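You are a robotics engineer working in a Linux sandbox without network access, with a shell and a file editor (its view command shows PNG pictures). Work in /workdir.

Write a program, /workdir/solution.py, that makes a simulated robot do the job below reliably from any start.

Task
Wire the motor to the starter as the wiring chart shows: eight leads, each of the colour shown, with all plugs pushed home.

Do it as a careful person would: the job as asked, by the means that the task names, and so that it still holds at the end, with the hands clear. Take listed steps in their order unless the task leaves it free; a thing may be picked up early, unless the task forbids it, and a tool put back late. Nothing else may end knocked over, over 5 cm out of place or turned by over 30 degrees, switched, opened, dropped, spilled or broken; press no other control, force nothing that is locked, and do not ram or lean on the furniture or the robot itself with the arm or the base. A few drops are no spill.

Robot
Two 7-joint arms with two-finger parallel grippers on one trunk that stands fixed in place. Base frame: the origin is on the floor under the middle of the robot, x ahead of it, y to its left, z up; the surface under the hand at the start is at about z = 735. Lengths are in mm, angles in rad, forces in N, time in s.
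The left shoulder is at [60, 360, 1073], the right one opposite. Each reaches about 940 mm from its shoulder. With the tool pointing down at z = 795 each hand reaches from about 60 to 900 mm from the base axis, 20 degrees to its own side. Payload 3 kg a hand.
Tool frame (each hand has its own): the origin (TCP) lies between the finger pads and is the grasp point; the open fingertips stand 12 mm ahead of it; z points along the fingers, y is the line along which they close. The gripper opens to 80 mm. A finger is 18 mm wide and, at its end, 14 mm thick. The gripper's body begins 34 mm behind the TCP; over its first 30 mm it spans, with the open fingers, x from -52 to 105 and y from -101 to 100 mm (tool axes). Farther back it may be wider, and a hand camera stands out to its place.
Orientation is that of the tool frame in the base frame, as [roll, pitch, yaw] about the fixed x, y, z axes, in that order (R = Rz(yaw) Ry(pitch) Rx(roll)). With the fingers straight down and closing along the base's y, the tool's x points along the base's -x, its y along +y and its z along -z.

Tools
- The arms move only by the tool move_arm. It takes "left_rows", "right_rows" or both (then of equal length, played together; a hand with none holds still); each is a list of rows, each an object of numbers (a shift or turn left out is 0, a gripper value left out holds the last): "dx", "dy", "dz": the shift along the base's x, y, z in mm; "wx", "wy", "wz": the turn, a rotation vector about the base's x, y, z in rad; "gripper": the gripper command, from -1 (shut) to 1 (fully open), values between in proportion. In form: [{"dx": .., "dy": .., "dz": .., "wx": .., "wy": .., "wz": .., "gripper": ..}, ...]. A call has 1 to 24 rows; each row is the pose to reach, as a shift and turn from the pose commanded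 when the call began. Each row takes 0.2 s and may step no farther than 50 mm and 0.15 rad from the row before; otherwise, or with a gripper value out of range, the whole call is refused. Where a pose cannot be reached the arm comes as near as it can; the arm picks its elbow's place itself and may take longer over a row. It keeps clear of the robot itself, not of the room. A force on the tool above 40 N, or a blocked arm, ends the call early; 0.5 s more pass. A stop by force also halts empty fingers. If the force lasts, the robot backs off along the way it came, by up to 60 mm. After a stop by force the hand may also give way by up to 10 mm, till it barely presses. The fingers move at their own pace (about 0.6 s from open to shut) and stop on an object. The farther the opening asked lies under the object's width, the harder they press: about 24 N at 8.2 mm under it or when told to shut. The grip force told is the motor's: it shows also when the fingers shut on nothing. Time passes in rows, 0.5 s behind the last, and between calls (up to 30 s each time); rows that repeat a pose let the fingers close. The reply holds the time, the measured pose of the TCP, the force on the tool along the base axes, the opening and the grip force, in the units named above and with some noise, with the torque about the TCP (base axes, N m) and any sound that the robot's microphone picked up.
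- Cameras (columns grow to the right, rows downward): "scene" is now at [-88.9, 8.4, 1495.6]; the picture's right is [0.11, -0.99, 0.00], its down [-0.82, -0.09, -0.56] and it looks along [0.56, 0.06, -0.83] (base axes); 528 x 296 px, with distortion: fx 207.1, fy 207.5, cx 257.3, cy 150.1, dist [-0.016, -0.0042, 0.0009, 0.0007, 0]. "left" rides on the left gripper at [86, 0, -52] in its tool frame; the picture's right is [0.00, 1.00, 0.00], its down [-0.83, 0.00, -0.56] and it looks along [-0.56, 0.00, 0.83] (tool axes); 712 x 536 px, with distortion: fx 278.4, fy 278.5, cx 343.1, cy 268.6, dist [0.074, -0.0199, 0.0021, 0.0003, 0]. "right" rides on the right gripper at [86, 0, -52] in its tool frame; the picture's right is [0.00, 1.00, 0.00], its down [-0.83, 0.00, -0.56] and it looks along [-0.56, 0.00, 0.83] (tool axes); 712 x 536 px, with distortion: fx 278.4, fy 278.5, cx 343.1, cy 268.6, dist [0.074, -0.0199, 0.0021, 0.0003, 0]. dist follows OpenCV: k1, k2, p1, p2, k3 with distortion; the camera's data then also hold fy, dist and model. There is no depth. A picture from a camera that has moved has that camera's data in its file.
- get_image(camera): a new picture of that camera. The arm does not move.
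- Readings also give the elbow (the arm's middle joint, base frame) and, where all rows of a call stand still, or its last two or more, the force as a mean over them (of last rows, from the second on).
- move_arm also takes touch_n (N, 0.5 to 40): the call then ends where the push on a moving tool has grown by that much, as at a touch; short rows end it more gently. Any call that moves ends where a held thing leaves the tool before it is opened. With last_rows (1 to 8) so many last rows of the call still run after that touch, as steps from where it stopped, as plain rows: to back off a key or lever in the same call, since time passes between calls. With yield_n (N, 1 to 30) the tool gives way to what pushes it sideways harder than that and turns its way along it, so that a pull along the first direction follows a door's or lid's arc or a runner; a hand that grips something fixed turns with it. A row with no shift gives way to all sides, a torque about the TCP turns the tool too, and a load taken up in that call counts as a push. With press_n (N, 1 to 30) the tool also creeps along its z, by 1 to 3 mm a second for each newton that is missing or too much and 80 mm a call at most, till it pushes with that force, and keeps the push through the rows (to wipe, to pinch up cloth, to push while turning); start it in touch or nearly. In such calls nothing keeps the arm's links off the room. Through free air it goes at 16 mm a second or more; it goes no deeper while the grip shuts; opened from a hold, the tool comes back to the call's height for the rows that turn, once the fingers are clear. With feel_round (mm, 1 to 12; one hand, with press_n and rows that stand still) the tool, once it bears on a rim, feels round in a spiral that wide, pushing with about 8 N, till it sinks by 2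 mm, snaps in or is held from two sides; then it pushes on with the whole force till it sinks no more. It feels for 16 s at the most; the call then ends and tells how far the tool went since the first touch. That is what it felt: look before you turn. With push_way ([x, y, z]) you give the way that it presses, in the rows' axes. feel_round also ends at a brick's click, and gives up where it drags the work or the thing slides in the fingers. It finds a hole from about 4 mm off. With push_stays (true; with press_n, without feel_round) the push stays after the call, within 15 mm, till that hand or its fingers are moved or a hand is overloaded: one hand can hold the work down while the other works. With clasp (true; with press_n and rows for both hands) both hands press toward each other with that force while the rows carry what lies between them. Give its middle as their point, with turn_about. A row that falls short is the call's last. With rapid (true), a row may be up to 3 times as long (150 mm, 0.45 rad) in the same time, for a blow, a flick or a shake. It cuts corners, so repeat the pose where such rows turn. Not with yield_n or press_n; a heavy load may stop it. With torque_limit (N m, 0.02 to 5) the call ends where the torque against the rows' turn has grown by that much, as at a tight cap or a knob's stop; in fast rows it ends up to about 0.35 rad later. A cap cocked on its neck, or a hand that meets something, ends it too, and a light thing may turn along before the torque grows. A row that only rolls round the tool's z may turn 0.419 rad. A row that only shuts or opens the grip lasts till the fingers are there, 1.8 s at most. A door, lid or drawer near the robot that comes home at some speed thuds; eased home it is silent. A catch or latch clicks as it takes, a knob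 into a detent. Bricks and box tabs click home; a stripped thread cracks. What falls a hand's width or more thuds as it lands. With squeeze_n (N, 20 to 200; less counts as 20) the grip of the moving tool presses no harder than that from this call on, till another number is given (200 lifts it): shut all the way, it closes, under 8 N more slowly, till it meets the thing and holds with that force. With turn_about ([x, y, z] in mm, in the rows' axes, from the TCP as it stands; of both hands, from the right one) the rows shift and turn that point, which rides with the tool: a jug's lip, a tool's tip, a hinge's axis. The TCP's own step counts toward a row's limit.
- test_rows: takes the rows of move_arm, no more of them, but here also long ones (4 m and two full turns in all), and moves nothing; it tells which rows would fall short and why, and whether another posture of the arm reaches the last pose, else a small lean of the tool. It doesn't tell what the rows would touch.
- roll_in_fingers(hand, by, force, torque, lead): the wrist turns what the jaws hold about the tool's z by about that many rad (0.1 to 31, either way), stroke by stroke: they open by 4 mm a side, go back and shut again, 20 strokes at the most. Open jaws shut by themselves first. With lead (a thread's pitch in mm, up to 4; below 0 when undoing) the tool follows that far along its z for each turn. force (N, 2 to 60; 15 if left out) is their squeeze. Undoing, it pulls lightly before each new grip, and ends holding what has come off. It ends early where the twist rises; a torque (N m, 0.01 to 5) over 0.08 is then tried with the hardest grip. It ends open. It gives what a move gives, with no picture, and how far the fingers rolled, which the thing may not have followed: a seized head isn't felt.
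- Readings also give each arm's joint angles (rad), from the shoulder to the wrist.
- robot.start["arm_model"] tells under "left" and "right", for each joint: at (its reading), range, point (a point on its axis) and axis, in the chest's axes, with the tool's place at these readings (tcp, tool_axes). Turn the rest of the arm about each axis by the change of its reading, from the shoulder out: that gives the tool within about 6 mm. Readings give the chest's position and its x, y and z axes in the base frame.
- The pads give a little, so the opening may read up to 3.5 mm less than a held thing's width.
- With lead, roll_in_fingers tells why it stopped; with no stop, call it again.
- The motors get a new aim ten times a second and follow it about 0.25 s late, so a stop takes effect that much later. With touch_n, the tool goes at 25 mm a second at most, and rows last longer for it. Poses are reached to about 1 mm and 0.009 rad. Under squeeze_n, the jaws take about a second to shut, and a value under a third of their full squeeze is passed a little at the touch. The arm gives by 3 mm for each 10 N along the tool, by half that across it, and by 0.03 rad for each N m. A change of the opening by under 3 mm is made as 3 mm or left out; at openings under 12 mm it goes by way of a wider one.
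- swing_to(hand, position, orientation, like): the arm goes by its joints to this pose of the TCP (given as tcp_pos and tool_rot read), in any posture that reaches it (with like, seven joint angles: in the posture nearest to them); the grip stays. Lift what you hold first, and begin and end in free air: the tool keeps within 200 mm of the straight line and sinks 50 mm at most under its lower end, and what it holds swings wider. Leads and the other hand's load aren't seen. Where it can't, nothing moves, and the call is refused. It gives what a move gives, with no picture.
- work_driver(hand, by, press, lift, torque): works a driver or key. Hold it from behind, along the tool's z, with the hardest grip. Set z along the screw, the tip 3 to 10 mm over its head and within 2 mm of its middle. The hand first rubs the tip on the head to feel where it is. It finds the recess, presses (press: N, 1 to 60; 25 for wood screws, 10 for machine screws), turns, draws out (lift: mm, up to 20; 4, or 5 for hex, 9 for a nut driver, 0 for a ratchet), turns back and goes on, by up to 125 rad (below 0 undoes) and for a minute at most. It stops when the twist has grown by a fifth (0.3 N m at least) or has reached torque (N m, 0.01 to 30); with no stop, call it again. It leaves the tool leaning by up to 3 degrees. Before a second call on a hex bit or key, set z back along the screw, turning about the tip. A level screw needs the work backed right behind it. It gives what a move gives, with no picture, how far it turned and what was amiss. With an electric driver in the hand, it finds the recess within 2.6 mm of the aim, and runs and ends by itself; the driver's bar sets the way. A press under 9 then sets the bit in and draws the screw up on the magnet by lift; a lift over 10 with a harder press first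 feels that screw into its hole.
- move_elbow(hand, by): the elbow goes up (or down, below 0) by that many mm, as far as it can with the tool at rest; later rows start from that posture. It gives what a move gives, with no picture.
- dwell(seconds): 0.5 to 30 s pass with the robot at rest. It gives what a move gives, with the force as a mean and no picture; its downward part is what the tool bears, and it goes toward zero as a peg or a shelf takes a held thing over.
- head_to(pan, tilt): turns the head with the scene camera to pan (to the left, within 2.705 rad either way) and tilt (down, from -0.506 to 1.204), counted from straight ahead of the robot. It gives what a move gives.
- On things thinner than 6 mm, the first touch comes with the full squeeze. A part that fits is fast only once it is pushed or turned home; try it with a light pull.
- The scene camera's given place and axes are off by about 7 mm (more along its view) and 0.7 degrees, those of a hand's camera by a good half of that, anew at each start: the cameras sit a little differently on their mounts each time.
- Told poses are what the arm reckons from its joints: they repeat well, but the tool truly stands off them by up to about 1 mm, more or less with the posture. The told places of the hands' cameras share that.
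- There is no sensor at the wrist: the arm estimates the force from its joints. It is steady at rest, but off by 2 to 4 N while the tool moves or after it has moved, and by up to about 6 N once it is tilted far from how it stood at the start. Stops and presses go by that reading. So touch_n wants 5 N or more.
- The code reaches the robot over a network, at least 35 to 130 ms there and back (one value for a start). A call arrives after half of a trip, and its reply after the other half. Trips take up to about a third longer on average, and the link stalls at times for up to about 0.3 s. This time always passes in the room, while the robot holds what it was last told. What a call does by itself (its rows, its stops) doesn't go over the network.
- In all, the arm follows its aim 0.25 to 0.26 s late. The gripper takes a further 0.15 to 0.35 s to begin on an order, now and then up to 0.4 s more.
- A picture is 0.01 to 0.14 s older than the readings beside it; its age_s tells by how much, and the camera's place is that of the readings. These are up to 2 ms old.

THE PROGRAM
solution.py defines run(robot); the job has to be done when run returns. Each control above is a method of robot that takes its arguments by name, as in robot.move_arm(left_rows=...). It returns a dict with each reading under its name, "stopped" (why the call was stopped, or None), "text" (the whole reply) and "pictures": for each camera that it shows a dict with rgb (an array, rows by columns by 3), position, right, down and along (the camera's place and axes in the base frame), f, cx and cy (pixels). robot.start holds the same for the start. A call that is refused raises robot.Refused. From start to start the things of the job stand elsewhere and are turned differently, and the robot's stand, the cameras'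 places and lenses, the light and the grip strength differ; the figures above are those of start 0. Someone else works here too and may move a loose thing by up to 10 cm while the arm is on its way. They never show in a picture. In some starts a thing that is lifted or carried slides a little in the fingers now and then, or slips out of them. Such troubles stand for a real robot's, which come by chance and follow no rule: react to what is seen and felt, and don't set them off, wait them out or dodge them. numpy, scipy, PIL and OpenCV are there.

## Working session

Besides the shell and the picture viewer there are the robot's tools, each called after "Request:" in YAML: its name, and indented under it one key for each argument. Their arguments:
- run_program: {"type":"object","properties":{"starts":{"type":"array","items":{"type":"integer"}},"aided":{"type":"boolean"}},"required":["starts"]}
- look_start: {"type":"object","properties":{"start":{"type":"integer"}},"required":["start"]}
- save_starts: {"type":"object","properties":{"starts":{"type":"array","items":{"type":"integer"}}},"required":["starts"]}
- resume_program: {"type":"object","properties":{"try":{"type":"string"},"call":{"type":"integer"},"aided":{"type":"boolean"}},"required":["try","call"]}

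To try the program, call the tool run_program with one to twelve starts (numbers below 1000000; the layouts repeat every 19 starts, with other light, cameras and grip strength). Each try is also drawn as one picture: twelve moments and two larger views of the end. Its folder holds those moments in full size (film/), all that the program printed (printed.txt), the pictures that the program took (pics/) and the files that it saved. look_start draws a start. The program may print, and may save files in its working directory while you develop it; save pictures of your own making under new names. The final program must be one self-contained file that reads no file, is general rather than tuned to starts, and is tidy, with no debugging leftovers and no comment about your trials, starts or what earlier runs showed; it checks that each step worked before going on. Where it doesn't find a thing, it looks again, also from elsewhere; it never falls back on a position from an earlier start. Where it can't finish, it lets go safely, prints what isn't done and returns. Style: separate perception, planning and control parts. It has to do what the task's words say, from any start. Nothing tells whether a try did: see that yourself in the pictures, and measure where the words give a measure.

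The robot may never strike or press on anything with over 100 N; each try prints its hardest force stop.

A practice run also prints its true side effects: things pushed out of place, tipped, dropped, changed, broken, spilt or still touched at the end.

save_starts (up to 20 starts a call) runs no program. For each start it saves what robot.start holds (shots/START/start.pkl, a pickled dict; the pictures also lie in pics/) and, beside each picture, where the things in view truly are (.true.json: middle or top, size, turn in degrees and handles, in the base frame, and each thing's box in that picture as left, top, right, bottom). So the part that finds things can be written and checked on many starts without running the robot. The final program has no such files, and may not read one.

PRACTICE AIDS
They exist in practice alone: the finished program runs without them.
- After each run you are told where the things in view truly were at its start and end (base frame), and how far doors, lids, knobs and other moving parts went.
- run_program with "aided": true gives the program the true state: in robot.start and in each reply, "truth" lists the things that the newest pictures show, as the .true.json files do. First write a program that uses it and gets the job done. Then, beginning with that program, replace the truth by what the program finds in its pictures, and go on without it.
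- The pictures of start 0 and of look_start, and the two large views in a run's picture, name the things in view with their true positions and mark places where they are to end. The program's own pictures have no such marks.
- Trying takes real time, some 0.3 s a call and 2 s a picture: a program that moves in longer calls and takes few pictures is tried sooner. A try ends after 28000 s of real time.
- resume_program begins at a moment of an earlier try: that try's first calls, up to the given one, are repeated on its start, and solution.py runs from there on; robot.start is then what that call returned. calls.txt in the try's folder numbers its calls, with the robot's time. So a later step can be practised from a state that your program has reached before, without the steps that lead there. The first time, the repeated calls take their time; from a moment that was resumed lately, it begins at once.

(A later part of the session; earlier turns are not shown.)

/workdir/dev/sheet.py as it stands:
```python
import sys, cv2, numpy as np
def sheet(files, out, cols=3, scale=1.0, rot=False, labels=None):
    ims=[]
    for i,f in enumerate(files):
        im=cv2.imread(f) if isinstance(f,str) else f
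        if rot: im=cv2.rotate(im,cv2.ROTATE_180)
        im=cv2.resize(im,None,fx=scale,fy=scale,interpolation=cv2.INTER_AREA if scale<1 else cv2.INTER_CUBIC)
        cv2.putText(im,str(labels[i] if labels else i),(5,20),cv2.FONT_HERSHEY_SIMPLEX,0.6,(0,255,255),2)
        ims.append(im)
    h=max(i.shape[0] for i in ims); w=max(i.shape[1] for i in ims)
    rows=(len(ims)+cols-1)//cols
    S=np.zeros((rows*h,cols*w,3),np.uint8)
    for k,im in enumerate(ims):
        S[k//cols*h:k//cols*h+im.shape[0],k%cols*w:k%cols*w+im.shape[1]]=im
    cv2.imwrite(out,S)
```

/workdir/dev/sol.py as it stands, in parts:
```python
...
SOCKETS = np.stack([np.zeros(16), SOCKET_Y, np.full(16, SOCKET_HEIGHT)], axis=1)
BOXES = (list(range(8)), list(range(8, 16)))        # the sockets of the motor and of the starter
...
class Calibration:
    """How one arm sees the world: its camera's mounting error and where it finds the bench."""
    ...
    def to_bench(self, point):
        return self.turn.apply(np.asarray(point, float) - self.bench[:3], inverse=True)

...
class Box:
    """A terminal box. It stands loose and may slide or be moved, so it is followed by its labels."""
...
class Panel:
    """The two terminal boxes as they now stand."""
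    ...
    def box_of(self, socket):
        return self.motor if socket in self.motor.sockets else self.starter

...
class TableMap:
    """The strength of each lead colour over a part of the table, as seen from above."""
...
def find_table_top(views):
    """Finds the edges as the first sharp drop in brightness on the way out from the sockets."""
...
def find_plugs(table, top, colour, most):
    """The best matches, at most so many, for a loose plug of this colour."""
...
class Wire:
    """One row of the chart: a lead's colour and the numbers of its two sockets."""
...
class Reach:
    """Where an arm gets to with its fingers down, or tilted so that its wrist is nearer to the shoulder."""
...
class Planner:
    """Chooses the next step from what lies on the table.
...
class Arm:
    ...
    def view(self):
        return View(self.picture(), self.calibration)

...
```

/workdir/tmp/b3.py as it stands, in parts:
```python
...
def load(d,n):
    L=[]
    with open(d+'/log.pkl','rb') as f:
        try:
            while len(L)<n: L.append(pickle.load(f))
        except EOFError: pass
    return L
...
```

```bash
cd /workdir && cat src/60_skills.py src/50_arm.py src/70_rig.py; cat dev/logs.py; ls runs | tail -20
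```

```text
# ----------------------------------------------------------------------------- control: handling leads

ROCKING = np.radians([0, 0, 0, 0, 2, 2, 0, -4, -2, -2, 0, 4])       # a turn about the pin's tip for each push
SAG = 0.6                                                           # how far the hand sinks as it moves forward


class Mishap(Exception):
    """A step did not work; the table has to be looked at anew."""


class Hand(Arm):
    """An arm that takes, lays and plugs in; held is the plug between its fingers, in the hand's frame."""
    held = None

    def go(self, waypoints, slack=8.0, **options):
        """Moves through the waypoints and checks that the hand has arrived with what it held."""
        unhindered = self.follow(waypoints, **options)
        if self.held and self.gap < 7:
            colour, self.held = self.held.colour, None
            raise Mishap(f"a {colour} plug left the fingers")
        if not (unhindered and self.is_at(*waypoints[-1], slack)):
            raise Mishap(f"the {self.name} hand did not get where it was sent")

    def in_hand(self, plug):
        back = self.axes.inv()
        return plug.moved(back, -back.apply(self.position))

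    @property
    def held_plug(self):
        return self.held.moved(self.axes, self.position)

    def come_down(self, grip, height, opening, entries=(0.0,)):
        """Brings the open fingers round a grip's place, with their tips at this height.

        They come down at the first of the entries, as shifts from the place, where nothing is under them.
        """
        place = np.append(grip.place[:2], height + FINGER_LENGTH)
        for entry in entries:
            above = place + entry + 20 * Z
            self.go([(above, grip.axes)], opening=opening, step=25)
            self.settle(above, grip.axes, 0.8)
            self.move(place + entry, grip.axes, step=6, touch_n=8)
            note("down", entry, self.position - place)  #DEV
            if self.position[2] - FINGER_LENGTH < max(grip.place[2] - 1.0, height + 1.0):
                if np.any(entry):
                    self.move(place, grip.axes, step=5, touch_n=10)
                return
            self.move(above, grip.axes)
        raise Mishap("something is in the fingers' way")

    def shut_on(self, plug):
        self.set_fingers(0)
        note("shut", self.gap, self.reading("gripper_force"))  #DEV
        if not 9 < self.gap < 12.7:
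            raise Mishap(f"the fingers missed a {plug.colour} plug")
        held = self.in_hand(plug)
        self.held = replace(held, middle=np.array([np.hypot(*held.middle[:2]), 0, held.middle[2]]), yaw=0.0)

    def let_go(self, opening):
        self.held = None
        self.set_fingers(opening)
        self.move(self.position + 30 * Z, step=12)
        self.rise(115)

    # loose leads

    def look_closely(self, plug, grip, panel, top):
        """Measures a loose plug from two sides; gives it with a map of its surroundings."""
        views = []
        for across in (30, -30):
            above = np.append(laid_out(np.array([-15.0, across]), plug.middle, grip.yaw), 75)
            self.go([(self.reach.within(above), hand_axes(grip.yaw))], slack=50, opening=30)
            views.append(self.view())
        around = [(middle - 70, middle + 70) for middle in plug.middle[:2]]
        found = [p for view in views for p in find_plugs(TableMap([view], panel, *around), top, plug.colour, 3)
                 if np.linalg.norm(p.middle - plug.middle) < 15 and abs(wrap(p.yaw - plug.yaw)) < 0.6]
        if not found:
            raise Mishap(f"a {plug.colour} plug is no longer where it was")
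        return fit_lying_plug(views, max(found, key=lambda p: p.score)), TableMap(views, panel, *around)

    def take(self, plug, grip, panel, top):
        """Grips a loose plug by its body; the fingertips stay above cables that lie beside it."""
        plug, table = self.look_closely(plug, grip, panel, top)
        grip = plan_grip(plug, self.reach, panel)
        if grip is None:
            raise Mishap(f"a {plug.colour} plug lies out of the hand's reach")
        note("close", show(plug), "crowd", crowding(table, grip), "back", np.linalg.norm(grip.place - plug.middle), "lean", grip.lean)  #DEV
        tips = 4.8 if crowding(table, grip) > 0.02 else 2.2 + 5 * grip.lean
        opening = 20 + 22 * abs(wrap(grip.yaw - plug.yaw))
        self.come_down(grip, max(tips, grip.place[2] - 4.5), opening, (0.0, clearest_entry(table, plug, grip)))
        self.shut_on(plug)

    def take_cable(self, grip):
        """Pinches a cable off the table."""
        self.go([(grip.place + 90 * Z, grip.axes)], opening=20)
        self.come_down(grip, 0.3, 20)
        self.set_fingers(0)
        note("shut on cable", self.gap, self.position)  #DEV

    def lay(self, far_end, route):
        """Lifts the whole lead off the table and lets it down again along the route."""
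        above = self.reach.within(np.array([np.clip(far_end[0] + 60, -160, -40), far_end[1], HANG_HEIGHT]))
        self.go([(self.position + 30 * Z, None)], slack=40, step=15)
        self.go([(above, hand_axes())], slack=90, step=30, sway=3)
        self.go([self.reach.pose_at(route[0])], slack=170, step=42, sway=6)
        self.go([self.reach.pose_at(point) for point in route[1:]], slack=30, step=26)

    def lift(self):
        self.go([(self.position + 30 * Z, None), (np.append(self.position[:2], 105), None)], step=15)

    def put_down(self):
        """Sets what is held on the table under the hand and lets go."""
        self.move(np.append(self.position[:2], 14.5), step=8, touch_n=8)
        self.let_go(24)

    # plugs and sockets

    def look_at(self, box, position, axes, **options):
        """A picture of a box from about this pose, by which the box has been found anew."""
        for across in (0, 25, -25):
            self.go([(position + across * Y, axes)], step=25, **options)
            view = self.view()
            if box.follow(view):
                note("box", box.sockets[0], box.pose[:2], np.degrees(box.yaw))  #DEV
                return view
        box.lost = True
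        raise Mishap("a terminal box is not where it was")

    def aim(self, box, socket):
        """Measures the held plug above its socket; gives the hand's pose with the pin just before the hole."""
        earlier, view = (self.look_at(box, *holding_pose(self.held, box.place(SOCKETS[socket] + tip), box.yaw))
                         for tip in ([-15, 0, 75], [-5, 0, 54]))
        was = self.held  #DEV
        self.held = self.in_hand(fit_held_plug(view, earlier, self.held_plug))
        note("held", show(was), "| firm", show(self.held))  #DEV
        if not -MOST_LEAN < self.held.pitch < MOST_NOD + 0.07 or self.held.middle[0] < -4:
            raise Mishap(f"a {self.held.colour} plug has slid too far in the fingers")
        return holding_pose(self.held, box.place(SOCKETS[socket] - 5 * X) + SAG * Z, box.yaw)

    def depth_in(self, box, socket):
        return (self.held_plug.at(PIN_TIP) - box.place(SOCKETS[socket])) @ heading(box.yaw)

    def find_hole(self, box, socket):
        """Sets the pin into the socket, feeling round for it if need be; tells whether it went in."""
        before = self.position  #DEV
        way = heading(box.yaw)
        self.move(self.position + 10.5 * way, step=3.5, touch_n=8)
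        note("probe", self.depth_in(box, socket), self.force, self.position - before)  #DEV
        if self.depth_in(box, socket) < 3.5:
            self.move(rest=2, press_n=10, feel_round=6, push_way=self.calibration.turn.apply(way).tolist())
            note("feel", self.depth_in(box, socket), self.position - before)  #DEV
        return self.depth_in(box, socket) > 3.5

    def push_home(self, box, socket):
        """Pushes until the plug snaps in, rocking one that binds; tells whether it is in or at least sits tight."""
        way = heading(box.yaw)
        self.move(self.position + (HOME_DEPTH + 4 - self.depth_in(box, socket)) * way, step=3, touch_n=24)
        note("push", self.depth_in(box, socket), self.force, self.rig.sounds)  #DEV
        for angle in ROCKING:
            if "snap" in self.rig.sounds or self.depth_in(box, socket) > HOME_DEPTH + 4.5:
                break
            tip, turn = self.held_plug.at(PIN_TIP), Rotation.from_rotvec(angle * np.cross(Z, way))
            stroke = np.clip((24 + self.force @ way) / 3, 0, 3)
            self.move(tip + turn.apply(self.position - tip) + stroke * way, turn * self.axes, touch_n=24)
            note("push", self.depth_in(box, socket), self.force, self.rig.sounds, np.degrees(angle))  #DEV
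        return "snap" in self.rig.sounds or self.force @ way < -7

    def plug_in(self, box, socket):
        """Plugs in the held plug and lets go of it."""
        for _ in range(2):
            position, axes = self.aim(box, socket)
            self.go([(position + 45 * Z, axes), (position, axes)], step=15)
            self.settle(position, axes, 0.6)
            self.rig.sounds = ""
            if self.find_hole(box, socket) and self.push_home(box, socket):
                self.let_go(16)
                return
            position = position - 6 * heading(box.yaw)
            self.move(position, axes, step=5)
            self.go([(position + 45 * Z, axes)], step=15)
        raise Mishap(f"a {self.held.colour} plug does not go into its socket")

    def inspect(self, box, socket, colour):
        """The plug in a socket and how far it stands out from home, or None if the socket is empty."""
        for across in (0, 18, -18):
            view = self.look_at(box, box.place(SOCKETS[socket] + [-35, across, 81]), hand_axes(box.yaw), opening=40)
            if seen := fit_seated_plug(view, colour, box, socket):
                return seen
            if measure_ring(view, box.place(SOCKETS[socket]), 3) is not None:
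                return None
        raise Mishap("a socket is hidden")

    def take_seated(self, plug):
        """Grips a seated plug between its neighbours."""
        self.come_down(Grip(plug.at(-3), plug.yaw), SOCKET_HEIGHT - 4.5, 16)
        self.shut_on(plug)

    def press_home(self, plug, out):
        """Pushes in a plug that stands out by this much."""
        self.take_seated(plug)
        self.move(self.position + (out + 4) * heading(plug.yaw), step=1.5, touch_n=24)
        note("press", out, self.force, self.rig.sounds[-20:])  #DEV
        self.let_go(16)

    def unplug(self, box, socket, colour):
        seen = self.inspect(box, socket, colour)
        if seen is None:
            raise Mishap(f"a {colour} plug has come out of its socket")
        self.take_seated(seen[0])
        self.move(self.position - 28 * heading(box.yaw), step=4)
# ----------------------------------------------------------------------------- control: the arms

UPRIGHT_POSTURE = [0.9, 0.0, 0.0, 2.4, 0.0, 0.75, 0.9]      # joint angles with the upper arm upright and untwisted


class Arm:
    """One arm, moved in the bench frame."""

    def __init__(self, rig, name):
        self.rig, self.name = rig, name
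        self.side = 1 if name == "left" else -1
        self.calibration = Calibration()

    def reading(self, key):
        return self.rig.readings[f"{self.name}_{key}"]

    @property
    def position(self):
        return self.calibration.to_bench(self.reading("tcp_pos"))

    @property
    def axes(self):
        fingers_down = Rotation.from_euler("xyz", [np.pi, 0, np.pi])
        return self.calibration.turn.inv() * Rotation.from_euler("xyz", self.reading("tool_rot")) * fingers_down.inv()

    @property
    def gap(self):
        return self.reading("finger_gap")

    @property
    def force(self):
        return self.calibration.turn.apply(self.reading("ft_force"), inverse=True)

    @property
    def reach(self):
        return Reach(self.side, self.calibration.to_bench([60.0, self.side * 360.0, 1073.0]))

    def picture(self):
        """A picture from the hand's camera, taken once the arm has come to rest."""
        self.rig.heed(self.rig.robot.dwell(seconds=0.5))
        reply = self.rig.robot.get_image(camera=self.name)
        keep(self, reply)  #DEV
        return reply["pictures"][self.name]

    def view(self):
        return View(self.picture(), self.calibration)

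    def rows(self, waypoints, opening=None, step=40.0, sway=1):
        """Rows that lead through the (position, axes) waypoints; None keeps what was before.

        Each row is the mean of sway successive ones: a load that swings with that period stays calm.
        """
        start, start_axes = self.position, self.axes
        here, here_axes = start, start_axes
        path = [np.zeros(6)] * (sway - 1)
        for there, there_axes in waypoints:
            there = here if there is None else np.asarray(there, float)
            there_axes = here_axes if there_axes is None else there_axes
            turn = (there_axes * here_axes.inv()).as_rotvec()
            count = int(np.ceil(max(np.linalg.norm(there - here) / step, np.linalg.norm(turn) / 0.13, 1)))
            for part in np.arange(1, count + 1) / count:
                shift = here + part * (there - here) - start
                turned = Rotation.from_rotvec(part * turn) * here_axes * start_axes.inv()
                path.append(self.calibration.turn.apply([shift, turned.as_rotvec()]).ravel())
            here, here_axes = there, there_axes
        path += path[-1:] * (sway - 1)
        gripper = {} if opening is None else {"gripper": float(np.clip(opening / 40 - 1, -1, 1))}
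        return [dict(zip(("dx", "dy", "dz", "wx", "wy", "wz"), np.mean(path[k:k + sway], axis=0).tolist()), **gripper)
                for k in range(len(path) - sway + 1)]

    def follow(self, waypoints, opening=None, step=40.0, sway=1, rest=0, **options):
        """Moves through the waypoints; tells whether nothing stopped the hand."""
        rows = self.rows(waypoints, opening, step, sway)
        return self.rig.play({self.name: rows + rows[-1:] * rest}, **options)

    def is_at(self, position, axes, slack):
        return (np.linalg.norm(self.position - position) < slack
                and (axes is None or (self.axes * axes.inv()).magnitude() < slack / 130))

    def move(self, position=None, axes=None, **options):
        return self.follow([(position, axes)], **options)

    def settle(self, position, axes, tolerance):
        """Takes out what is left of the error after a move to this pose."""
        for _ in range(3):
            if np.linalg.norm(self.position - position) > tolerance:
                self.move(position, axes, step=20.0)

    def set_fingers(self, opening):
        return self.move(opening=opening, rest=2)

    def rise(self, height):
        return self.move(np.append(self.position[:2], max(height, self.position[2])))

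    def withdraw(self):
        """Takes the hand up and out to its own side."""
        rest = np.array([self.reach.shoulder[0] + 320, self.side * 540.0, 325.0])
        if np.linalg.norm(self.position - rest) > 30:
            self.rise(130)
            self.move(rest, hand_axes())

    @property
    def twisted(self):
        """Whether the elbow has wandered so far that the arm moves and feels less truly."""
        return abs(self.reading("joint angles")[2]) > 0.6

    def untwist(self):
        """Turns the upper arm back while it stands upright, so that the hand hardly moves meanwhile."""
        robot = self.rig.robot
        self.rise(130)
        self.move(self.calibration.to_bench([350.0, -self.side * 12.0, 930.0]), hand_axes())
        note("twist", self.name, self.reading("joint angles"))  #DEV
        with suppress(robot.Refused):
            self.rig.heed(robot.move_elbow(hand=self.name, by=300))
            note("elbow", self.name, self.reading("joint angles"), self.position, self.rig.readings["stopped"])  #DEV
            self.rig.heed(robot.swing_to(hand=self.name, position=[320.0, self.side * 28.0, 930.0],
                                         orientation=list(self.reading("tool_rot")), like=UPRIGHT_POSTURE))
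        note("swing", self.name, self.reading("joint angles"), self.rig.readings["stopped"], self.rig.readings["time_s"])  #DEV
class Rig:
    """The robot with its latest readings, the sounds that it has heard and the number of its hard stops."""

    def __init__(self, robot):
        self.robot = robot
        self.readings = robot.start
        self.sounds = ""
        self.hard_stops = 0
        self.left, self.right = Hand(self, "left"), Hand(self, "right")
        self.arms = (self.left, self.right)

    def heed(self, reply):
        self.readings = reply
        self.sounds += " ".join(line for line in reply["text"].splitlines() if line.startswith("heard"))
        self.hard_stops += "passed its limit" in (reply["stopped"] or "")
        for line in reply["text"].splitlines():  #DEV
            if "leant" in line: note("LEAN", line)  #DEV

    def play(self, rows_of, **options):
        """Plays rows for one or both hands, in as many calls as it takes."""
        length = max(map(len, rows_of.values()))
        rows_of = {name: rows + rows[-1:] * (length - len(rows)) for name, rows in rows_of.items()}
        for first in range(0, length, 24):
            call = {f"{name}_rows": [rebased(row, rows[first - 1]) if first else row
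                                     for row in rows[first:first + 24]] for name, rows in rows_of.items()}
            self.heed(self.robot.move_arm(**call, **options))
            note("move", list(call), [np.round(a.position, 1) for a in self.arms if a.name in rows_of], (self.readings["stopped"] or "")[:90], self.readings["text"].count("heard") and self.sounds[-30:], options, self.readings["time_s"], "q", [a.reading("joint angles") for a in self.arms if a.name in rows_of])  #DEV
            if self.readings["stopped"]:
                return False
        return True


def rebased(row, origin):
    """The row as a shift and turn from an earlier row."""
    turn, earlier = (Rotation.from_rotvec([r["wx"], r["wy"], r["wz"]]) for r in (row, origin))
    shift = {key: row[key] - origin[key] for key in ("dx", "dy", "dz")}
    return {**row, **shift, **dict(zip(("wx", "wy", "wz"), map(float, (turn * earlier.inv()).as_rotvec())))}


import pickle,glob,sys
sys.path.insert(0,'/workdir/dev')
import numpy as np, cv2, sol
from sheet import sheet
def load(run):
    run=glob.glob(f'/workdir/runs/*{run}')[-1] if not run.startswith('/') else run
    L=[]
    with open(run+'/log.pkl','rb') as f:
        while True:
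            try: L.append(pickle.load(f))
            except (EOFError,pickle.UnpicklingError): return L
def view(e): return sol.View(e['pic'],sol.Calibration(*e['cal']))
def img(e,crop=None):
    im=e['pic']['rgb'][::-1,::-1,::-1]
    return (im[crop[1]:crop[3],crop[0]:crop[2]] if crop else im).copy()
if __name__=='__main__':
    L=load(sys.argv[1]); idx=list(eval(sys.argv[2])); cols=int(sys.argv[3]); sc=float(sys.argv[4]); crop=eval(sys.argv[5]) if len(sys.argv)>5 else None
    sheet([img(L[i],crop) for i in idx],'/workdir/tmp/s0.png',cols,sc,False,idx)
028_start48
028_start50
028_start51
028_start54
029_start41
030_start41
031_start41
032_start47
033_start41
033_start48
033_start51
033_start55
033_start56
033_start57
033_start58
033_start59
033_start60
033_start61
033_start62
033_start63
```

```bash
cd /workdir && grep -nE "SURVEY|STEP|MISHAP" runs/033_start57/dev.txt | cut -c1-260 | head -50
```

```text
78:SURVEY [] [('red', 2, 0.0), ('red', 2, 9.0), ('yellow', 2, 0.0), ('yellow', 1, 0.0), ('yellow', 1, 0.0), ('blue', 2, 4.0), ('blue', 2, 0.0), ('green', 2, 0.0), ('white', 2, 4.0)]
79:STEP -1 blue [-130.5 -129.     6. ] y22 p0.0 s1.18 -> None [array([ -85.1, -567. ,   40. ])] cost 8.47
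106:SURVEY [] [('red', 2, 9.0), ('red', 2, 0.0), ('yellow', 2, 0.0), ('yellow', 1, 0.0), ('yellow', 1, 0.0), ('blue', 2, 0.0), ('blue', 2, 4.0), ('green', 2, 0.0), ('white', 2, 0.0)]
107:STEP 1 yellow [-87.  87.   6.] y7 p0.0 s1.24 -> None [array([-85.7, 557. ,  40. ])] cost 6.53
134:SURVEY [] [('red', 2, 0.0), ('red', 2, 9.0), ('yellow', 2, 0.0), ('yellow', 1, 0.0), ('yellow', 1, 0.0), ('blue', 2, 0.0), ('blue', 2, 4.0), ('green', 2, 0.0), ('white', 2, 0.0)]
135:STEP -1 white [-55.5 -91.5   6. ] y7 p0.0 s1.19 -> None [array([ -85.1, -507. ,   40. ])] cost 5.08
162:SURVEY [] [('red', 2, 9.0), ('red', 2, 0.0), ('yellow', 2, 0.0), ('yellow', 1, 0.0), ('yellow', 1, 0.0), ('blue', 2, 4.0), ('blue', 1, 29.0), ('green', 2, 0.0), ('white', 2, 0.0)]
163:STEP 1 red [-100.5  169.5    6. ] y7 p0.0 s1.12 -> None [array([-85.7, 295. ,  40. ])] cost 5.17
190:SURVEY [] [('red', 2, 9.0), ('red', 2, 0.0), ('yellow', 2, 0.0), ('yellow', 1, 0.0), ('yellow', 1, 0.0), ('blue', 2, 0.0), ('blue', 1, 28.0), ('blue', 1, 0.0), ('green', 2, 7.0), ('white', 2, 0.0)]
191:STEP 1 blue [-72. 204.   6.] y7 p0.0 s1.21 -> 2 [array([-80.7, 171.6, 140. ])] cost 0.00
241:SURVEY [2] [('red', 2, 9.0), ('red', 2, 0.0), ('yellow', 2, 0.0), ('yellow', 1, 0.0), ('yellow', 1, 0.0), ('blue', 1, 29.0), ('blue', 1, 0.0), ('green', 2, 8.0), ('white', 2, 0.0)]
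242:STEP 1 blue [-169.5  -21.     6. ] y-75 p0.0 s1.18 -> 10 [] cost 0.00
281:SURVEY [2, 10] [('red', 2, 12.0), ('red', 2, 0.0), ('yellow', 2, 0.0), ('yellow', 1, 0.0), ('yellow', 1, 0.0), ('blue', 1, 29.0), ('green', 2, 8.0), ('white', 2, 0.0)]
282:STEP 1 red [-78. 294.   6.] y7 p0.0 s1.11 -> 8 [array([-80.6, -22.2, 140. ])] cost 0.00
327:SURVEY [2, 8, 10] [('red', 2, 9.0), ('red', 1, 0.0), ('yellow', 2, 0.0), ('yellow', 1, 0.0), ('yellow', 1, 0.0), ('blue', 1, 30.0), ('blue', 1, 0.0), ('green', 2, 0.0), ('white', 2, 0.0)]
328:STEP 1 red [-165.   235.5    6. ] y82 p0.0 s1.09 -> 0 [] cost 0.00
370:SURVEY [0, 2, 8, 10] [('red', 2, 10.0), ('yellow', 2, 0.0), ('yellow', 1, 0.0), ('yellow', 1, 0.0), ('blue', 1, 29.0), ('blue', 1, 0.0), ('green', 2, 0.0), ('white', 2, 0.0)]
371:STEP 1 blue [-133.5   96.     6. ] y-135 p0.0 s0.60 -> 13 [array([ -80.4, -172. ,  140. ])] cost 3.19
378:MISHAP a blue plug is no longer where it was
399:SURVEY [0, 2, 8, 10] [('red', 2, 12.0), ('yellow', 2, 0.0), ('yellow', 1, 0.0), ('yellow', 1, 0.0), ('blue', 1, 34.0), ('blue', 1, 0.0), ('green', 2, 0.0), ('white', 2, 0.0)]
400:STEP 1 blue [-133.5   96.     6. ] y-135 p0.0 s0.60 -> 13 [array([ -80.3, -172.2,  140. ])] cost 7.20
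407:MISHAP a blue plug is no longer where it was
426:SURVEY [0, 2, 8, 10] [('red', 2, 10.0), ('yellow', 2, 0.0), ('yellow', 1, 0.0), ('yellow', 1, 0.0), ('blue', 1, 30.0), ('green', 2, 0.0), ('white', 2, 0.0)]
427:STEP 1 yellow [-78.  556.5   6. ] y0 p0.0 s1.20 -> 1 [array([-81. , 201.9, 140. ])] cost 0.00
471:SURVEY [0, 1, 2, 8, 10] [('red', 2, 9.0), ('yellow', 1, 0.0), ('yellow', 1, 0.0), ('yellow', 1, 0.0), ('blue', 1, 30.0), ('blue', 1, 0.0), ('green', 2, 0.0), ('white', 2, 0.0)]
472:STEP 1 yellow [-205.5  -27.     6. ] y-98 p0.0 s1.23 -> 9 [] cost 0.00
512:SURVEY [0, 1, 2, 8, 9, 10] [('red', 2, 9.0), ('yellow', 1, 0.0), ('yellow', 1, 0.0), ('blue', 1, 29.0), ('blue', 1, 0.0), ('green', 2, 0.0), ('white', 2, 0.0)]
513:STEP -1 blue [-133.5   -1.5    6. ] y142 p0.0 s0.61 -> 4 [array([-80.9, 111.5, 140. ])] cost 4.11
520:MISHAP a blue plug is no longer where it was
548:SURVEY [0, 1, 2, 8, 9, 10] [('red', 2, 13.0), ('yellow', 1, 0.0), ('yellow', 1, 0.0), ('blue', 1, 29.0), ('blue', 1, 0.0), ('green', 2, 0.0), ('white', 2, 0.0)]
549:STEP -1 blue [-135.    0.    6.] y142 p0.0 s0.61 -> 4 [array([-80.4, 112.6, 140. ])] cost 8.13
556:MISHAP a blue plug is no longer where it was
577:SURVEY [0, 1, 2, 8, 9, 10] [('red', 2, 10.0), ('yellow', 1, 0.0), ('yellow', 1, 0.0), ('blue', 1, 27.0), ('blue', 1, 0.0), ('green', 2, 0.0), ('white', 2, 0.0)]
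578:STEP -1 blue [-135.    0.    6.] y142 p0.0 s0.62 -> 4 [array([-80.2, 112.7, 140. ])] cost 12.10
585:MISHAP a blue plug is no longer where it was
613:SURVEY [0, 1, 2, 8, 9, 10] [('red', 2, 10.0), ('yellow', 1, 0.0), ('yellow', 1, 0.0), ('blue', 1, 29.0), ('blue', 1, 0.0), ('green', 2, 0.0), ('white', 2, 0.0)]
614:STEP 1 red [ -54.  -232.5    6. ] y-7 p0.0 s1.06 -> None [array([-85.1, 547. ,  40. ])] cost 15.22
646:SURVEY [0, 1, 2, 8, 9, 10] [('red', 2, 0.0), ('yellow', 2, 0.0), ('blue', 1, 28.0), ('blue', 1, 0.0), ('green', 2, 0.0), ('white', 2, 0.0)]
647:STEP 1 red [-75. 549.   6.] y0 p0.0 s1.15 -> 5 [array([-80.2,  82.7, 140. ])] cost 0.00
689:SURVEY [0, 1, 2, 5, 8, 9, 10] [('red', 1, 0.0), ('yellow', 2, 0.0), ('blue', 1, 29.0), ('blue', 1, 0.0), ('green', 2, 0.0), ('white', 2, 0.0)]
690:STEP 1 red [-196.5 -145.5    6. ] y-90 p0.0 s1.00 -> 11 [] cost 0.00
732:SURVEY [0, 1, 2, 5, 8, 9, 10, 11] [('yellow', 2, 0.0), ('blue', 1, 29.0), ('blue', 1, 0.0), ('green', 2, 0.0), ('white', 2, 0.0)]
733:STEP -1 yellow [-160.5 -361.5    6. ] y-7 p0.0 s1.23 -> None [array([ -85.6, -377. ,   40. ])] cost 4.66
767:SURVEY [0, 1, 2, 5, 8, 9, 10, 11] [('yellow', 2, 0.0), ('blue', 1, 34.0), ('blue', 1, 0.0), ('green', 2, 0.0), ('white', 2, 0.0)]
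768:STEP 1 blue [-139.5    7.5    6. ] y135 p0.0 s0.62 -> 4 [array([-80.8, 111.6, 140. ])] cost 11.42
783:MISHAP the fingers missed a blue plug
802:SURVEY [0, 1, 2, 5, 8, 9, 10, 11] [('yellow', 2, 0.0), ('blue', 1, 29.0), ('green', 2, 0.0), ('white', 2, 0.0)]
803:STEP 1 green [-61.5 444.    6. ] y0 p0.0 s1.15 -> 6 [array([-81. ,  51.6, 140. ])] cost 0.00
846:SURVEY [0, 1, 2, 5, 6, 8, 9, 10, 11] [('yellow', 2, 0.0), ('blue', 1, 32.0), ('green', 1, 0.0), ('white', 2, 0.0)]
847:STEP -1 green [-169.5 -193.5    6. ] y-82 p0.0 s1.06 -> 14 [] cost 0.00
```

```bash
cd /workdir && sed -n 79,163p runs/033_start57/dev.txt | grep -E "PIC|STEP|SURVEY" | cut -c1-150; cat dev/shim.py; cat src/00_head.py
```

```text
STEP -1 blue [-130.5 -129.     6. ] y22 p0.0 s1.18 -> None [array([ -85.1, -567. ,   40. ])] cost 8.47
PIC 27 right t 149.80
PIC 28 right t 152.00
PIC 29 left t 181.30
PIC 30 right t 182.60
PIC 31 left t 186.70
PIC 32 right t 187.90
SURVEY [] [('red', 2, 9.0), ('red', 2, 0.0), ('yellow', 2, 0.0), ('yellow', 1, 0.0), ('yellow', 1, 0.0), ('blue', 2, 0.0), ('blue', 2, 4.0), ('green',
STEP 1 yellow [-87.  87.   6.] y7 p0.0 s1.24 -> None [array([-85.7, 557. ,  40. ])] cost 6.53
PIC 33 left t 198.90
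PIC 34 left t 201.90
PIC 35 left t 229.90
PIC 36 right t 231.10
PIC 37 left t 234.40
PIC 38 right t 235.70
SURVEY [] [('red', 2, 0.0), ('red', 2, 9.0), ('yellow', 2, 0.0), ('yellow', 1, 0.0), ('yellow', 1, 0.0), ('blue', 2, 0.0), ('blue', 2, 4.0), ('green',
STEP -1 white [-55.5 -91.5   6. ] y7 p0.0 s1.19 -> None [array([ -85.1, -507. ,   40. ])] cost 5.08
PIC 39 right t 247.30
PIC 40 right t 249.60
PIC 41 left t 276.60
PIC 42 right t 277.90
PIC 43 left t 281.30
PIC 44 right t 282.60
SURVEY [] [('red', 2, 9.0), ('red', 2, 0.0), ('yellow', 2, 0.0), ('yellow', 1, 0.0), ('yellow', 1, 0.0), ('blue', 2, 4.0), ('blue', 1, 29.0), ('green'
STEP 1 red [-100.5  169.5    6. ] y7 p0.0 s1.12 -> None [array([-85.7, 295. ,  40. ])] cost 5.17
import pickle, os
np.set_printoptions(precision=1, suppress=True, linewidth=200)
_count = [0]
def note(*a):
    with open('dev.txt', 'a') as f:
        print(*[('%.2f' % x if isinstance(x, (float, np.floating)) else x) for x in a], file=f)
def keep(arm, reply):
    c = arm.calibration
    with open('log.pkl', 'ab') as f:
        pickle.dump(dict(arm=arm.name, pic=reply['pictures'][arm.name], cal=(c.mount, c.bench, c.gains), truth=reply.get('truth'),
                         pos=arm.position, axes=arm.axes.as_rotvec(), gap=arm.gap), f)
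    note('PIC', _count[0], arm.name, 't', arm.rig.readings['time_s']); _count[0] += 1
def show(p):
    return '%s %s y%.0f p%.1f s%.2f' % (p.colour, np.round(p.middle, 1), np.degrees(p.yaw), np.degrees(p.pitch), p.score)
def spy(arm, tag):
    if tag == 'miss':
        arm.picture()
    else:
        r = arm.rig.robot.get_image(camera='scene')
        t = r.get('truth') or []
        note('SPY', tag, arm.position, [(np.round(arm.calibration.to_bench(p['centre'])), p['yaw'] - 90, p['tilt']) for p in t if p['name'].endswith('plug') and p['centre'][2] > 750])
"""Wires a motor to its starter with eight patch leads, as the chart on the wall shows.

Lengths are in mm. Unless a name says otherwise, places are given in the bench frame: its origin
lies on the table under the middle of the row of sockets, x runs into the sockets, y to the left
and z up. The leads therefore lie at negative x.
"""
from contextlib import suppress
from dataclasses import dataclass, field, replace
from itertools import permutations, product

import cv2
import numpy as np
from scipy import ndimage
from scipy.optimize import least_squares, linear_sum_assignment
from scipy.spatial.transform import Rotation

# ----------------------------------------------------------------------------- the equipment

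TABLE_HEIGHT = 735.0
SOCKET_HEIGHT = 34.0
SOCKET_Y = np.array([232.0 - 30 * i for i in range(8)] + [-22.0 - 30 * i for i in range(8)])
SOCKETS = np.stack([np.zeros(16), SOCKET_Y, np.full(16, SOCKET_HEIGHT)], axis=1)
BOXES = (list(range(8)), list(range(8, 16)))        # the sockets of the motor and of the starter
RING_RADIUS, RING_WINDOW = 6.5, 8.5
LABELS = SOCKETS + [0.0, 0.0, 16.7]
LABEL_SIZE = np.array([28.0, 16.8])
CHART_DEPTH = 85.0                  # the chart hangs about this far behind the sockets

COLOURS = ("red", "yellow", "blue", "green", "white")
PLUG_RADIUS = 6.0
BODY_FRONT, BODY_REAR, BOOT_END, PIN_TIP = 14.2, -14.3, -24.5, 28.0     # along a plug, from its middle
CABLE_LENGTH = 370.0
HOME_DEPTH = PIN_TIP - BODY_FRONT
SNUG, HOME_TOLERANCE = 0.6, 1.2     # a plug that stands out more is pressed in again; is not home

FINGER_LENGTH = 12.0                # from the TCP to the fingertips
HAND_OUTLINE = np.array([(x, side * y, z) for side in (1, -1)      # the lowest corners of the gripper's body
                         for x, y, z in ((52, 45, 43), (31, 101, 34), (-115, 45, 34))])

X, Y, Z = np.eye(3)


def unit(v):
    return v / np.maximum(np.linalg.norm(v, axis=-1, keepdims=True), 1e-9)


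def heading(yaw, pitch=0.0):
    """Unit vector that is turned by yaw to the left of x and raised by pitch."""
    return np.array([np.cos(yaw) * np.cos(pitch), np.sin(yaw) * np.cos(pitch), np.sin(pitch)])


def wrap(angle):
    return (angle + np.pi) % (2 * np.pi) - np.pi


def hand_axes(yaw=0.0, pitch=0.0, roll=0.0):
    """A hand's turn from fingers down and camera behind; it then holds a plug along heading(yaw, pitch)."""
    return Rotation.from_euler("ZYX", [yaw, -pitch, roll])
```

```bash
cd /workdir && python3 dev/logs.py 033_start57 "[36,42]" 2 1.2
```

```text
(no output)
```

View /workdir/tmp/s0.png

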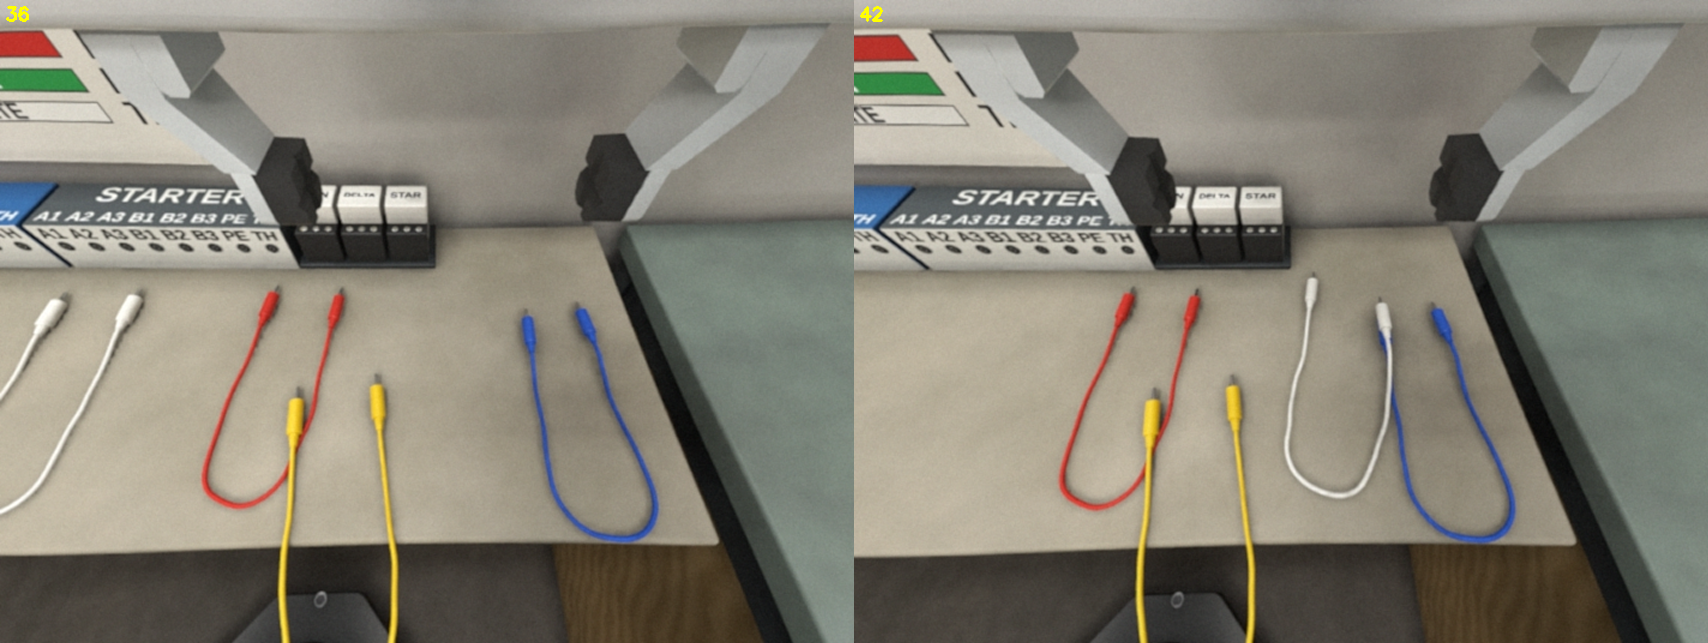

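```bash
cd /workdir && grep -n "class Box" -A75 src/10_view.py | head -130; cat src/30_chart.py | head -20; grep -E "^box|^boxpose|^chart" runs/033_start57/dev.txt | head -6; cat dev/build.py
```

```text
229:class Box:
230-    """A terminal box. It stands loose and may slide or be moved, so it is followed by its labels."""
231-    FINE, COARSE = 0.4, 1.5         # the grain of the pictures of one label and of the whole row
232-
233-    def __init__(self, sockets, view):
234-        """The view is given in the frame in which the box stands as in SOCKETS."""
235-        self.sockets = sockets
236-        self.middle = SOCKETS[sockets].mean(axis=0)
237-        self.pose = np.zeros(3)
238-        self.lost = False
239-        self.labels = [self.label(view, socket) for socket in sockets]
240-        self.lettering = self.label_row(view, self.pose, 0.0)
241-
242-    @property
243-    def yaw(self):
244-        return self.pose[2]
245-
246-    def place(self, points, pose=None):
247-        """Where points of the box, given as if it stood as in SOCKETS, are now."""
248-        x, y, yaw = self.pose if pose is None else pose
249-        return self.middle + [x, y, 0] + Rotation.from_rotvec(yaw * Z).apply(points - self.middle)
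250-
251-    def put(self, middle, yaw):
252-        self.pose, self.lost = np.append((middle - self.middle)[:2], yaw), False
253-
254-    def label(self, view, socket, margin=0.0):
255-        size = LABEL_SIZE + 2 * margin
256-        corner = self.place(LABELS[socket] + size / 2 @ [Y, Z])
257-        return view.rectify("grey", corner, heading(self.yaw - np.pi / 2), -Z, size, self.FINE)
258-
259-    def label_row(self, view, pose, margin):
260-        size = LABEL_SIZE + [np.ptp(SOCKET_Y[self.sockets]) + 2 * margin, 0]
261-        corner = self.place(LABELS[self.sockets].mean(axis=0) + size / 2 @ [Y, Z], pose)
262-        return view.rectify("grey", corner, heading(pose[2] - np.pi / 2), -Z, size, self.COARSE)
263-
264-    def follow(self, view):
265-        """Takes the box's pose from a close picture; tells whether enough labels were found for that."""
266-        for reach in (14.0, 2.8):
267-            sockets, pixels = [], []
268-            for socket, label in zip(self.sockets, self.labels):
269-                found = best_match(self.label(view, socket, reach), label, 0.87)
270-                if found is not None and view.shows(self.place(LABELS[socket]), margin=20):
271-                    sockets.append(socket)
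272-                    pixels.append(view.project(self.place(LABELS[socket] - (found * self.FINE - reach) @ [Y, Z])))
273-            if len(sockets) < 3:
274-                return False
275-
276-            def misfit(pose):
277-                return np.append(view.project(self.place(LABELS[sockets], pose)) - pixels, 10 * (pose[2] - self.yaw))
278-
279-            self.pose = least_squares(misfit, self.pose, loss="soft_l1", f_scale=0.4, x_scale=[1, 1, 0.01]).x
280-        return True
281-
282-    def search(self, view):
283-        """Looks for the whole row of labels in a wide picture, after the box has been moved far."""
284-        margin, matches = 130, []
285-        for x, yaw in product(np.arange(-120, 30, 2.5), np.radians(np.arange(-30, 31, 2))):
286-            row = self.label_row(view, (x, 0.0, yaw), margin)
287-            match = cv2.matchTemplate(row, self.lettering, cv2.TM_CCOEFF_NORMED)[0]
288-            matches.append((match.max(), x, yaw, margin - match.argmax() * self.COARSE))
289-        score, x, yaw, across = max(matches)
290-        note("search", score, x, np.degrees(yaw), across)  #DEV
291-        if score > 0.6:
292-            self.put(self.middle + x * X + across * heading(yaw + np.pi / 2), yaw)
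293-
294-
295-@dataclass
296-class Panel:
297-    """The two terminal boxes as they now stand."""
298-    motor: Box
299-    starter: Box
300-
301-    def box_of(self, socket):
302-        return self.motor if socket in self.motor.sockets else self.starter
303-
304-    @property
# ----------------------------------------------------------------------------- perception: the chart

@dataclass(frozen=True)
class Wire:
    """One row of the chart: a lead's colour and the numbers of its two sockets."""
    colour: str
    motor: int
    starter: int


def ink(grey):
    """How much darker each pixel is than the ground that it is printed on."""
    return 1 - grey / (cv2.morphologyEx(grey, cv2.MORPH_CLOSE, np.ones((21, 21))) + 1)


def word_shape(darkness):
    """A word cut to its extent and brought to a standard size, as a unit vector."""
    rows, columns = np.nonzero(darkness > 0.55 * darkness.max())
    word = darkness[rows.min():rows.max() + 1, columns.min():columns.max() + 1]
    word = cv2.GaussianBlur(cv2.resize(word, (36, 20), interpolation=cv2.INTER_AREA), (0, 0), 1.0)
boxpose [-0.7 -0.4] 0.00
boxpose [-0.   0.4] -0.01
chart [('red', 0, 8), ('yellow', 1, 9), ('blue', 2, 10), ('yellow', 3, 12), ('blue', 4, 13), ('red', 5, 11), ('green', 6, 14), ('white', 7, 15)]
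box 0 [-0.8 -0.6] 0.02
box 0 [-0.8 -0.7] 0.01
box 0 [-0.7 -0.4] 0.05
import sys,glob,re
final='--final' in sys.argv; extra=[a for a in sys.argv[1:] if not a.startswith('--')]
parts=[open(f).read().rstrip('\n') for f in sorted(glob.glob('/workdir/src/*.py'))]
src='\n\n\n'.join(parts)+'\n'
clean=''.join(l for l in src.splitlines(True) if '#DEV' not in l)
open('/workdir/dev/sol.py','w').write(src+'\n\ndef note(*a): pass\ndef keep(*a): pass\ndef show(p): return "%s %s y%.1f p%.1f s%.2f" % (p.colour, np.round(p.middle, 1), np.degrees(p.yaw), np.degrees(p.pitch), p.score)\nnp.set_printoptions(precision=1, suppress=True, linewidth=200)\n')
out=clean if final else src+'\n\n'+'\n\n'.join(open(f).read() for f in ['/workdir/dev/shim.py']+extra)
open('/workdir/solution.py','w').write(out)
compile(out,'solution.py','exec')
```

```bash
cd /workdir && cat > dev/surveys.py <<'E'
"""Replays the surveys of a logged run: yields (plugged, table, panel, top, reaches, step line)."""
import sys,re,glob
sys.path.insert(0,'/workdir/dev')
import numpy as np, sol, logs
WIRES=[sol.Wire(*w) for w in [('red',0,8),('yellow',1,9),('blue',2,10),('yellow',3,12),('blue',4,13),('red',5,11),('green',6,14),('white',7,15)]]
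def mkbox(k):
    b=sol.Box.__new__(sol.Box); b.sockets=sol.BOXES[k]; b.middle=sol.SOCKETS[b.sockets].mean(axis=0); b.pose=np.zeros(3); b.lost=False; return b
def surveys(run,only=None):
    L=logs.load(run); d=glob.glob(f'/workdir/runs/*{run}')[-1]
    lines=open(d+'/dev.txt').read().splitlines()
    panel=sol.Panel(mkbox(0),mkbox(1)); pics=[]; top=None; n=0
    for i,l in enumerate(lines):
        if l.startswith('PIC'): pics.append(int(l.split()[1]))
        if l.startswith('box '):
            m=re.match(r'box (\d+) \[(.*)\] (.*)',l); b=panel.box_of(int(m[1])); b.pose=np.array([*map(float,m[2].split()),np.radians(float(m[3]))])
        if l.startswith('SURVEY'):
            if top is None: top=sol.find_table_top([logs.view(L[k]) for k in pics[-8:-4]])
            n+=1
            if only is not None and n-1 not in only: continue
            views=[logs.view(L[k]) for k in pics[-4:]]
            reaches=[sol.Reach(s,sol.Calibration(*L[k]['cal']).to_bench([60.0,s*360.0,1073.0])) for s,k in ((1,pics[-2]),(-1,pics[-1]))]
            plugged=set(eval(re.match(r'SURVEY (\[.*?\])',l)[1]))
            table=sol.TableMap(views,panel,(-400,0),(-660,660))
            p=sol.Planner(WIRES,reaches,panel,top); p.plugged=plugged
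            yield n-1,p,table,lines[i+1],pics[-4:]
E
cat > tmp/c1.py <<'E'
import sys; sys.path.insert(0,'/workdir/dev')
import numpy as np, sol, pickle
from surveys import surveys
out=[]
for run in sys.argv[2:]:
    for n,p,table,step,pics in surveys(run):
        for c in sol.COLOURS:
            sockets={s for s,w in p.colours.items() if w==c}; outlets=p.panel.sockets[list(sockets&p.plugged)]
            pl=[q for q in sol.find_plugs(table,p.top,c,len(sockets)+3) if not any(q.middle[0]>x-60 and abs(q.middle[1]-y)<25 for x,y,_ in outlets)]
            out.append((run,n,c,len(sockets-p.plugged),[(q.score,*q.middle[:2],q.yaw) for q in pl],step,pics))
pickle.dump(out,open(sys.argv[1],'wb'))
E
(time python3 tmp/c1.py tmp/c1a.pkl 033_start{41,48,51,55,56,58} 028_start{48,50,51} ) 2>&1 | tail -4 &
(time python3 tmp/c1.py tmp/c1b.pkl 033_start{59,60,61,62,63} 028_start{54,40,42,43} ) 2>&1 | tail -4; wait; ls runs | grep -E "^02[48]" | tr '\n' ' '
```

```text
real	2m57.020s
user	2m35.852s
sys	0m16.194s

real	3m55.296s
user	3m32.679s
sys	0m17.908s
024_start15 024_start17 024_start19 024_start2 024_start20 024_start22 024_start23 024_start24 024_start25 024_start28 024_start30 024_start33 028_start40 028_start41 028_start42 028_start43 028_start44 028_start45 028_start46 028_start47 028_start48 028_start50 028_start51 028_start54 
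```

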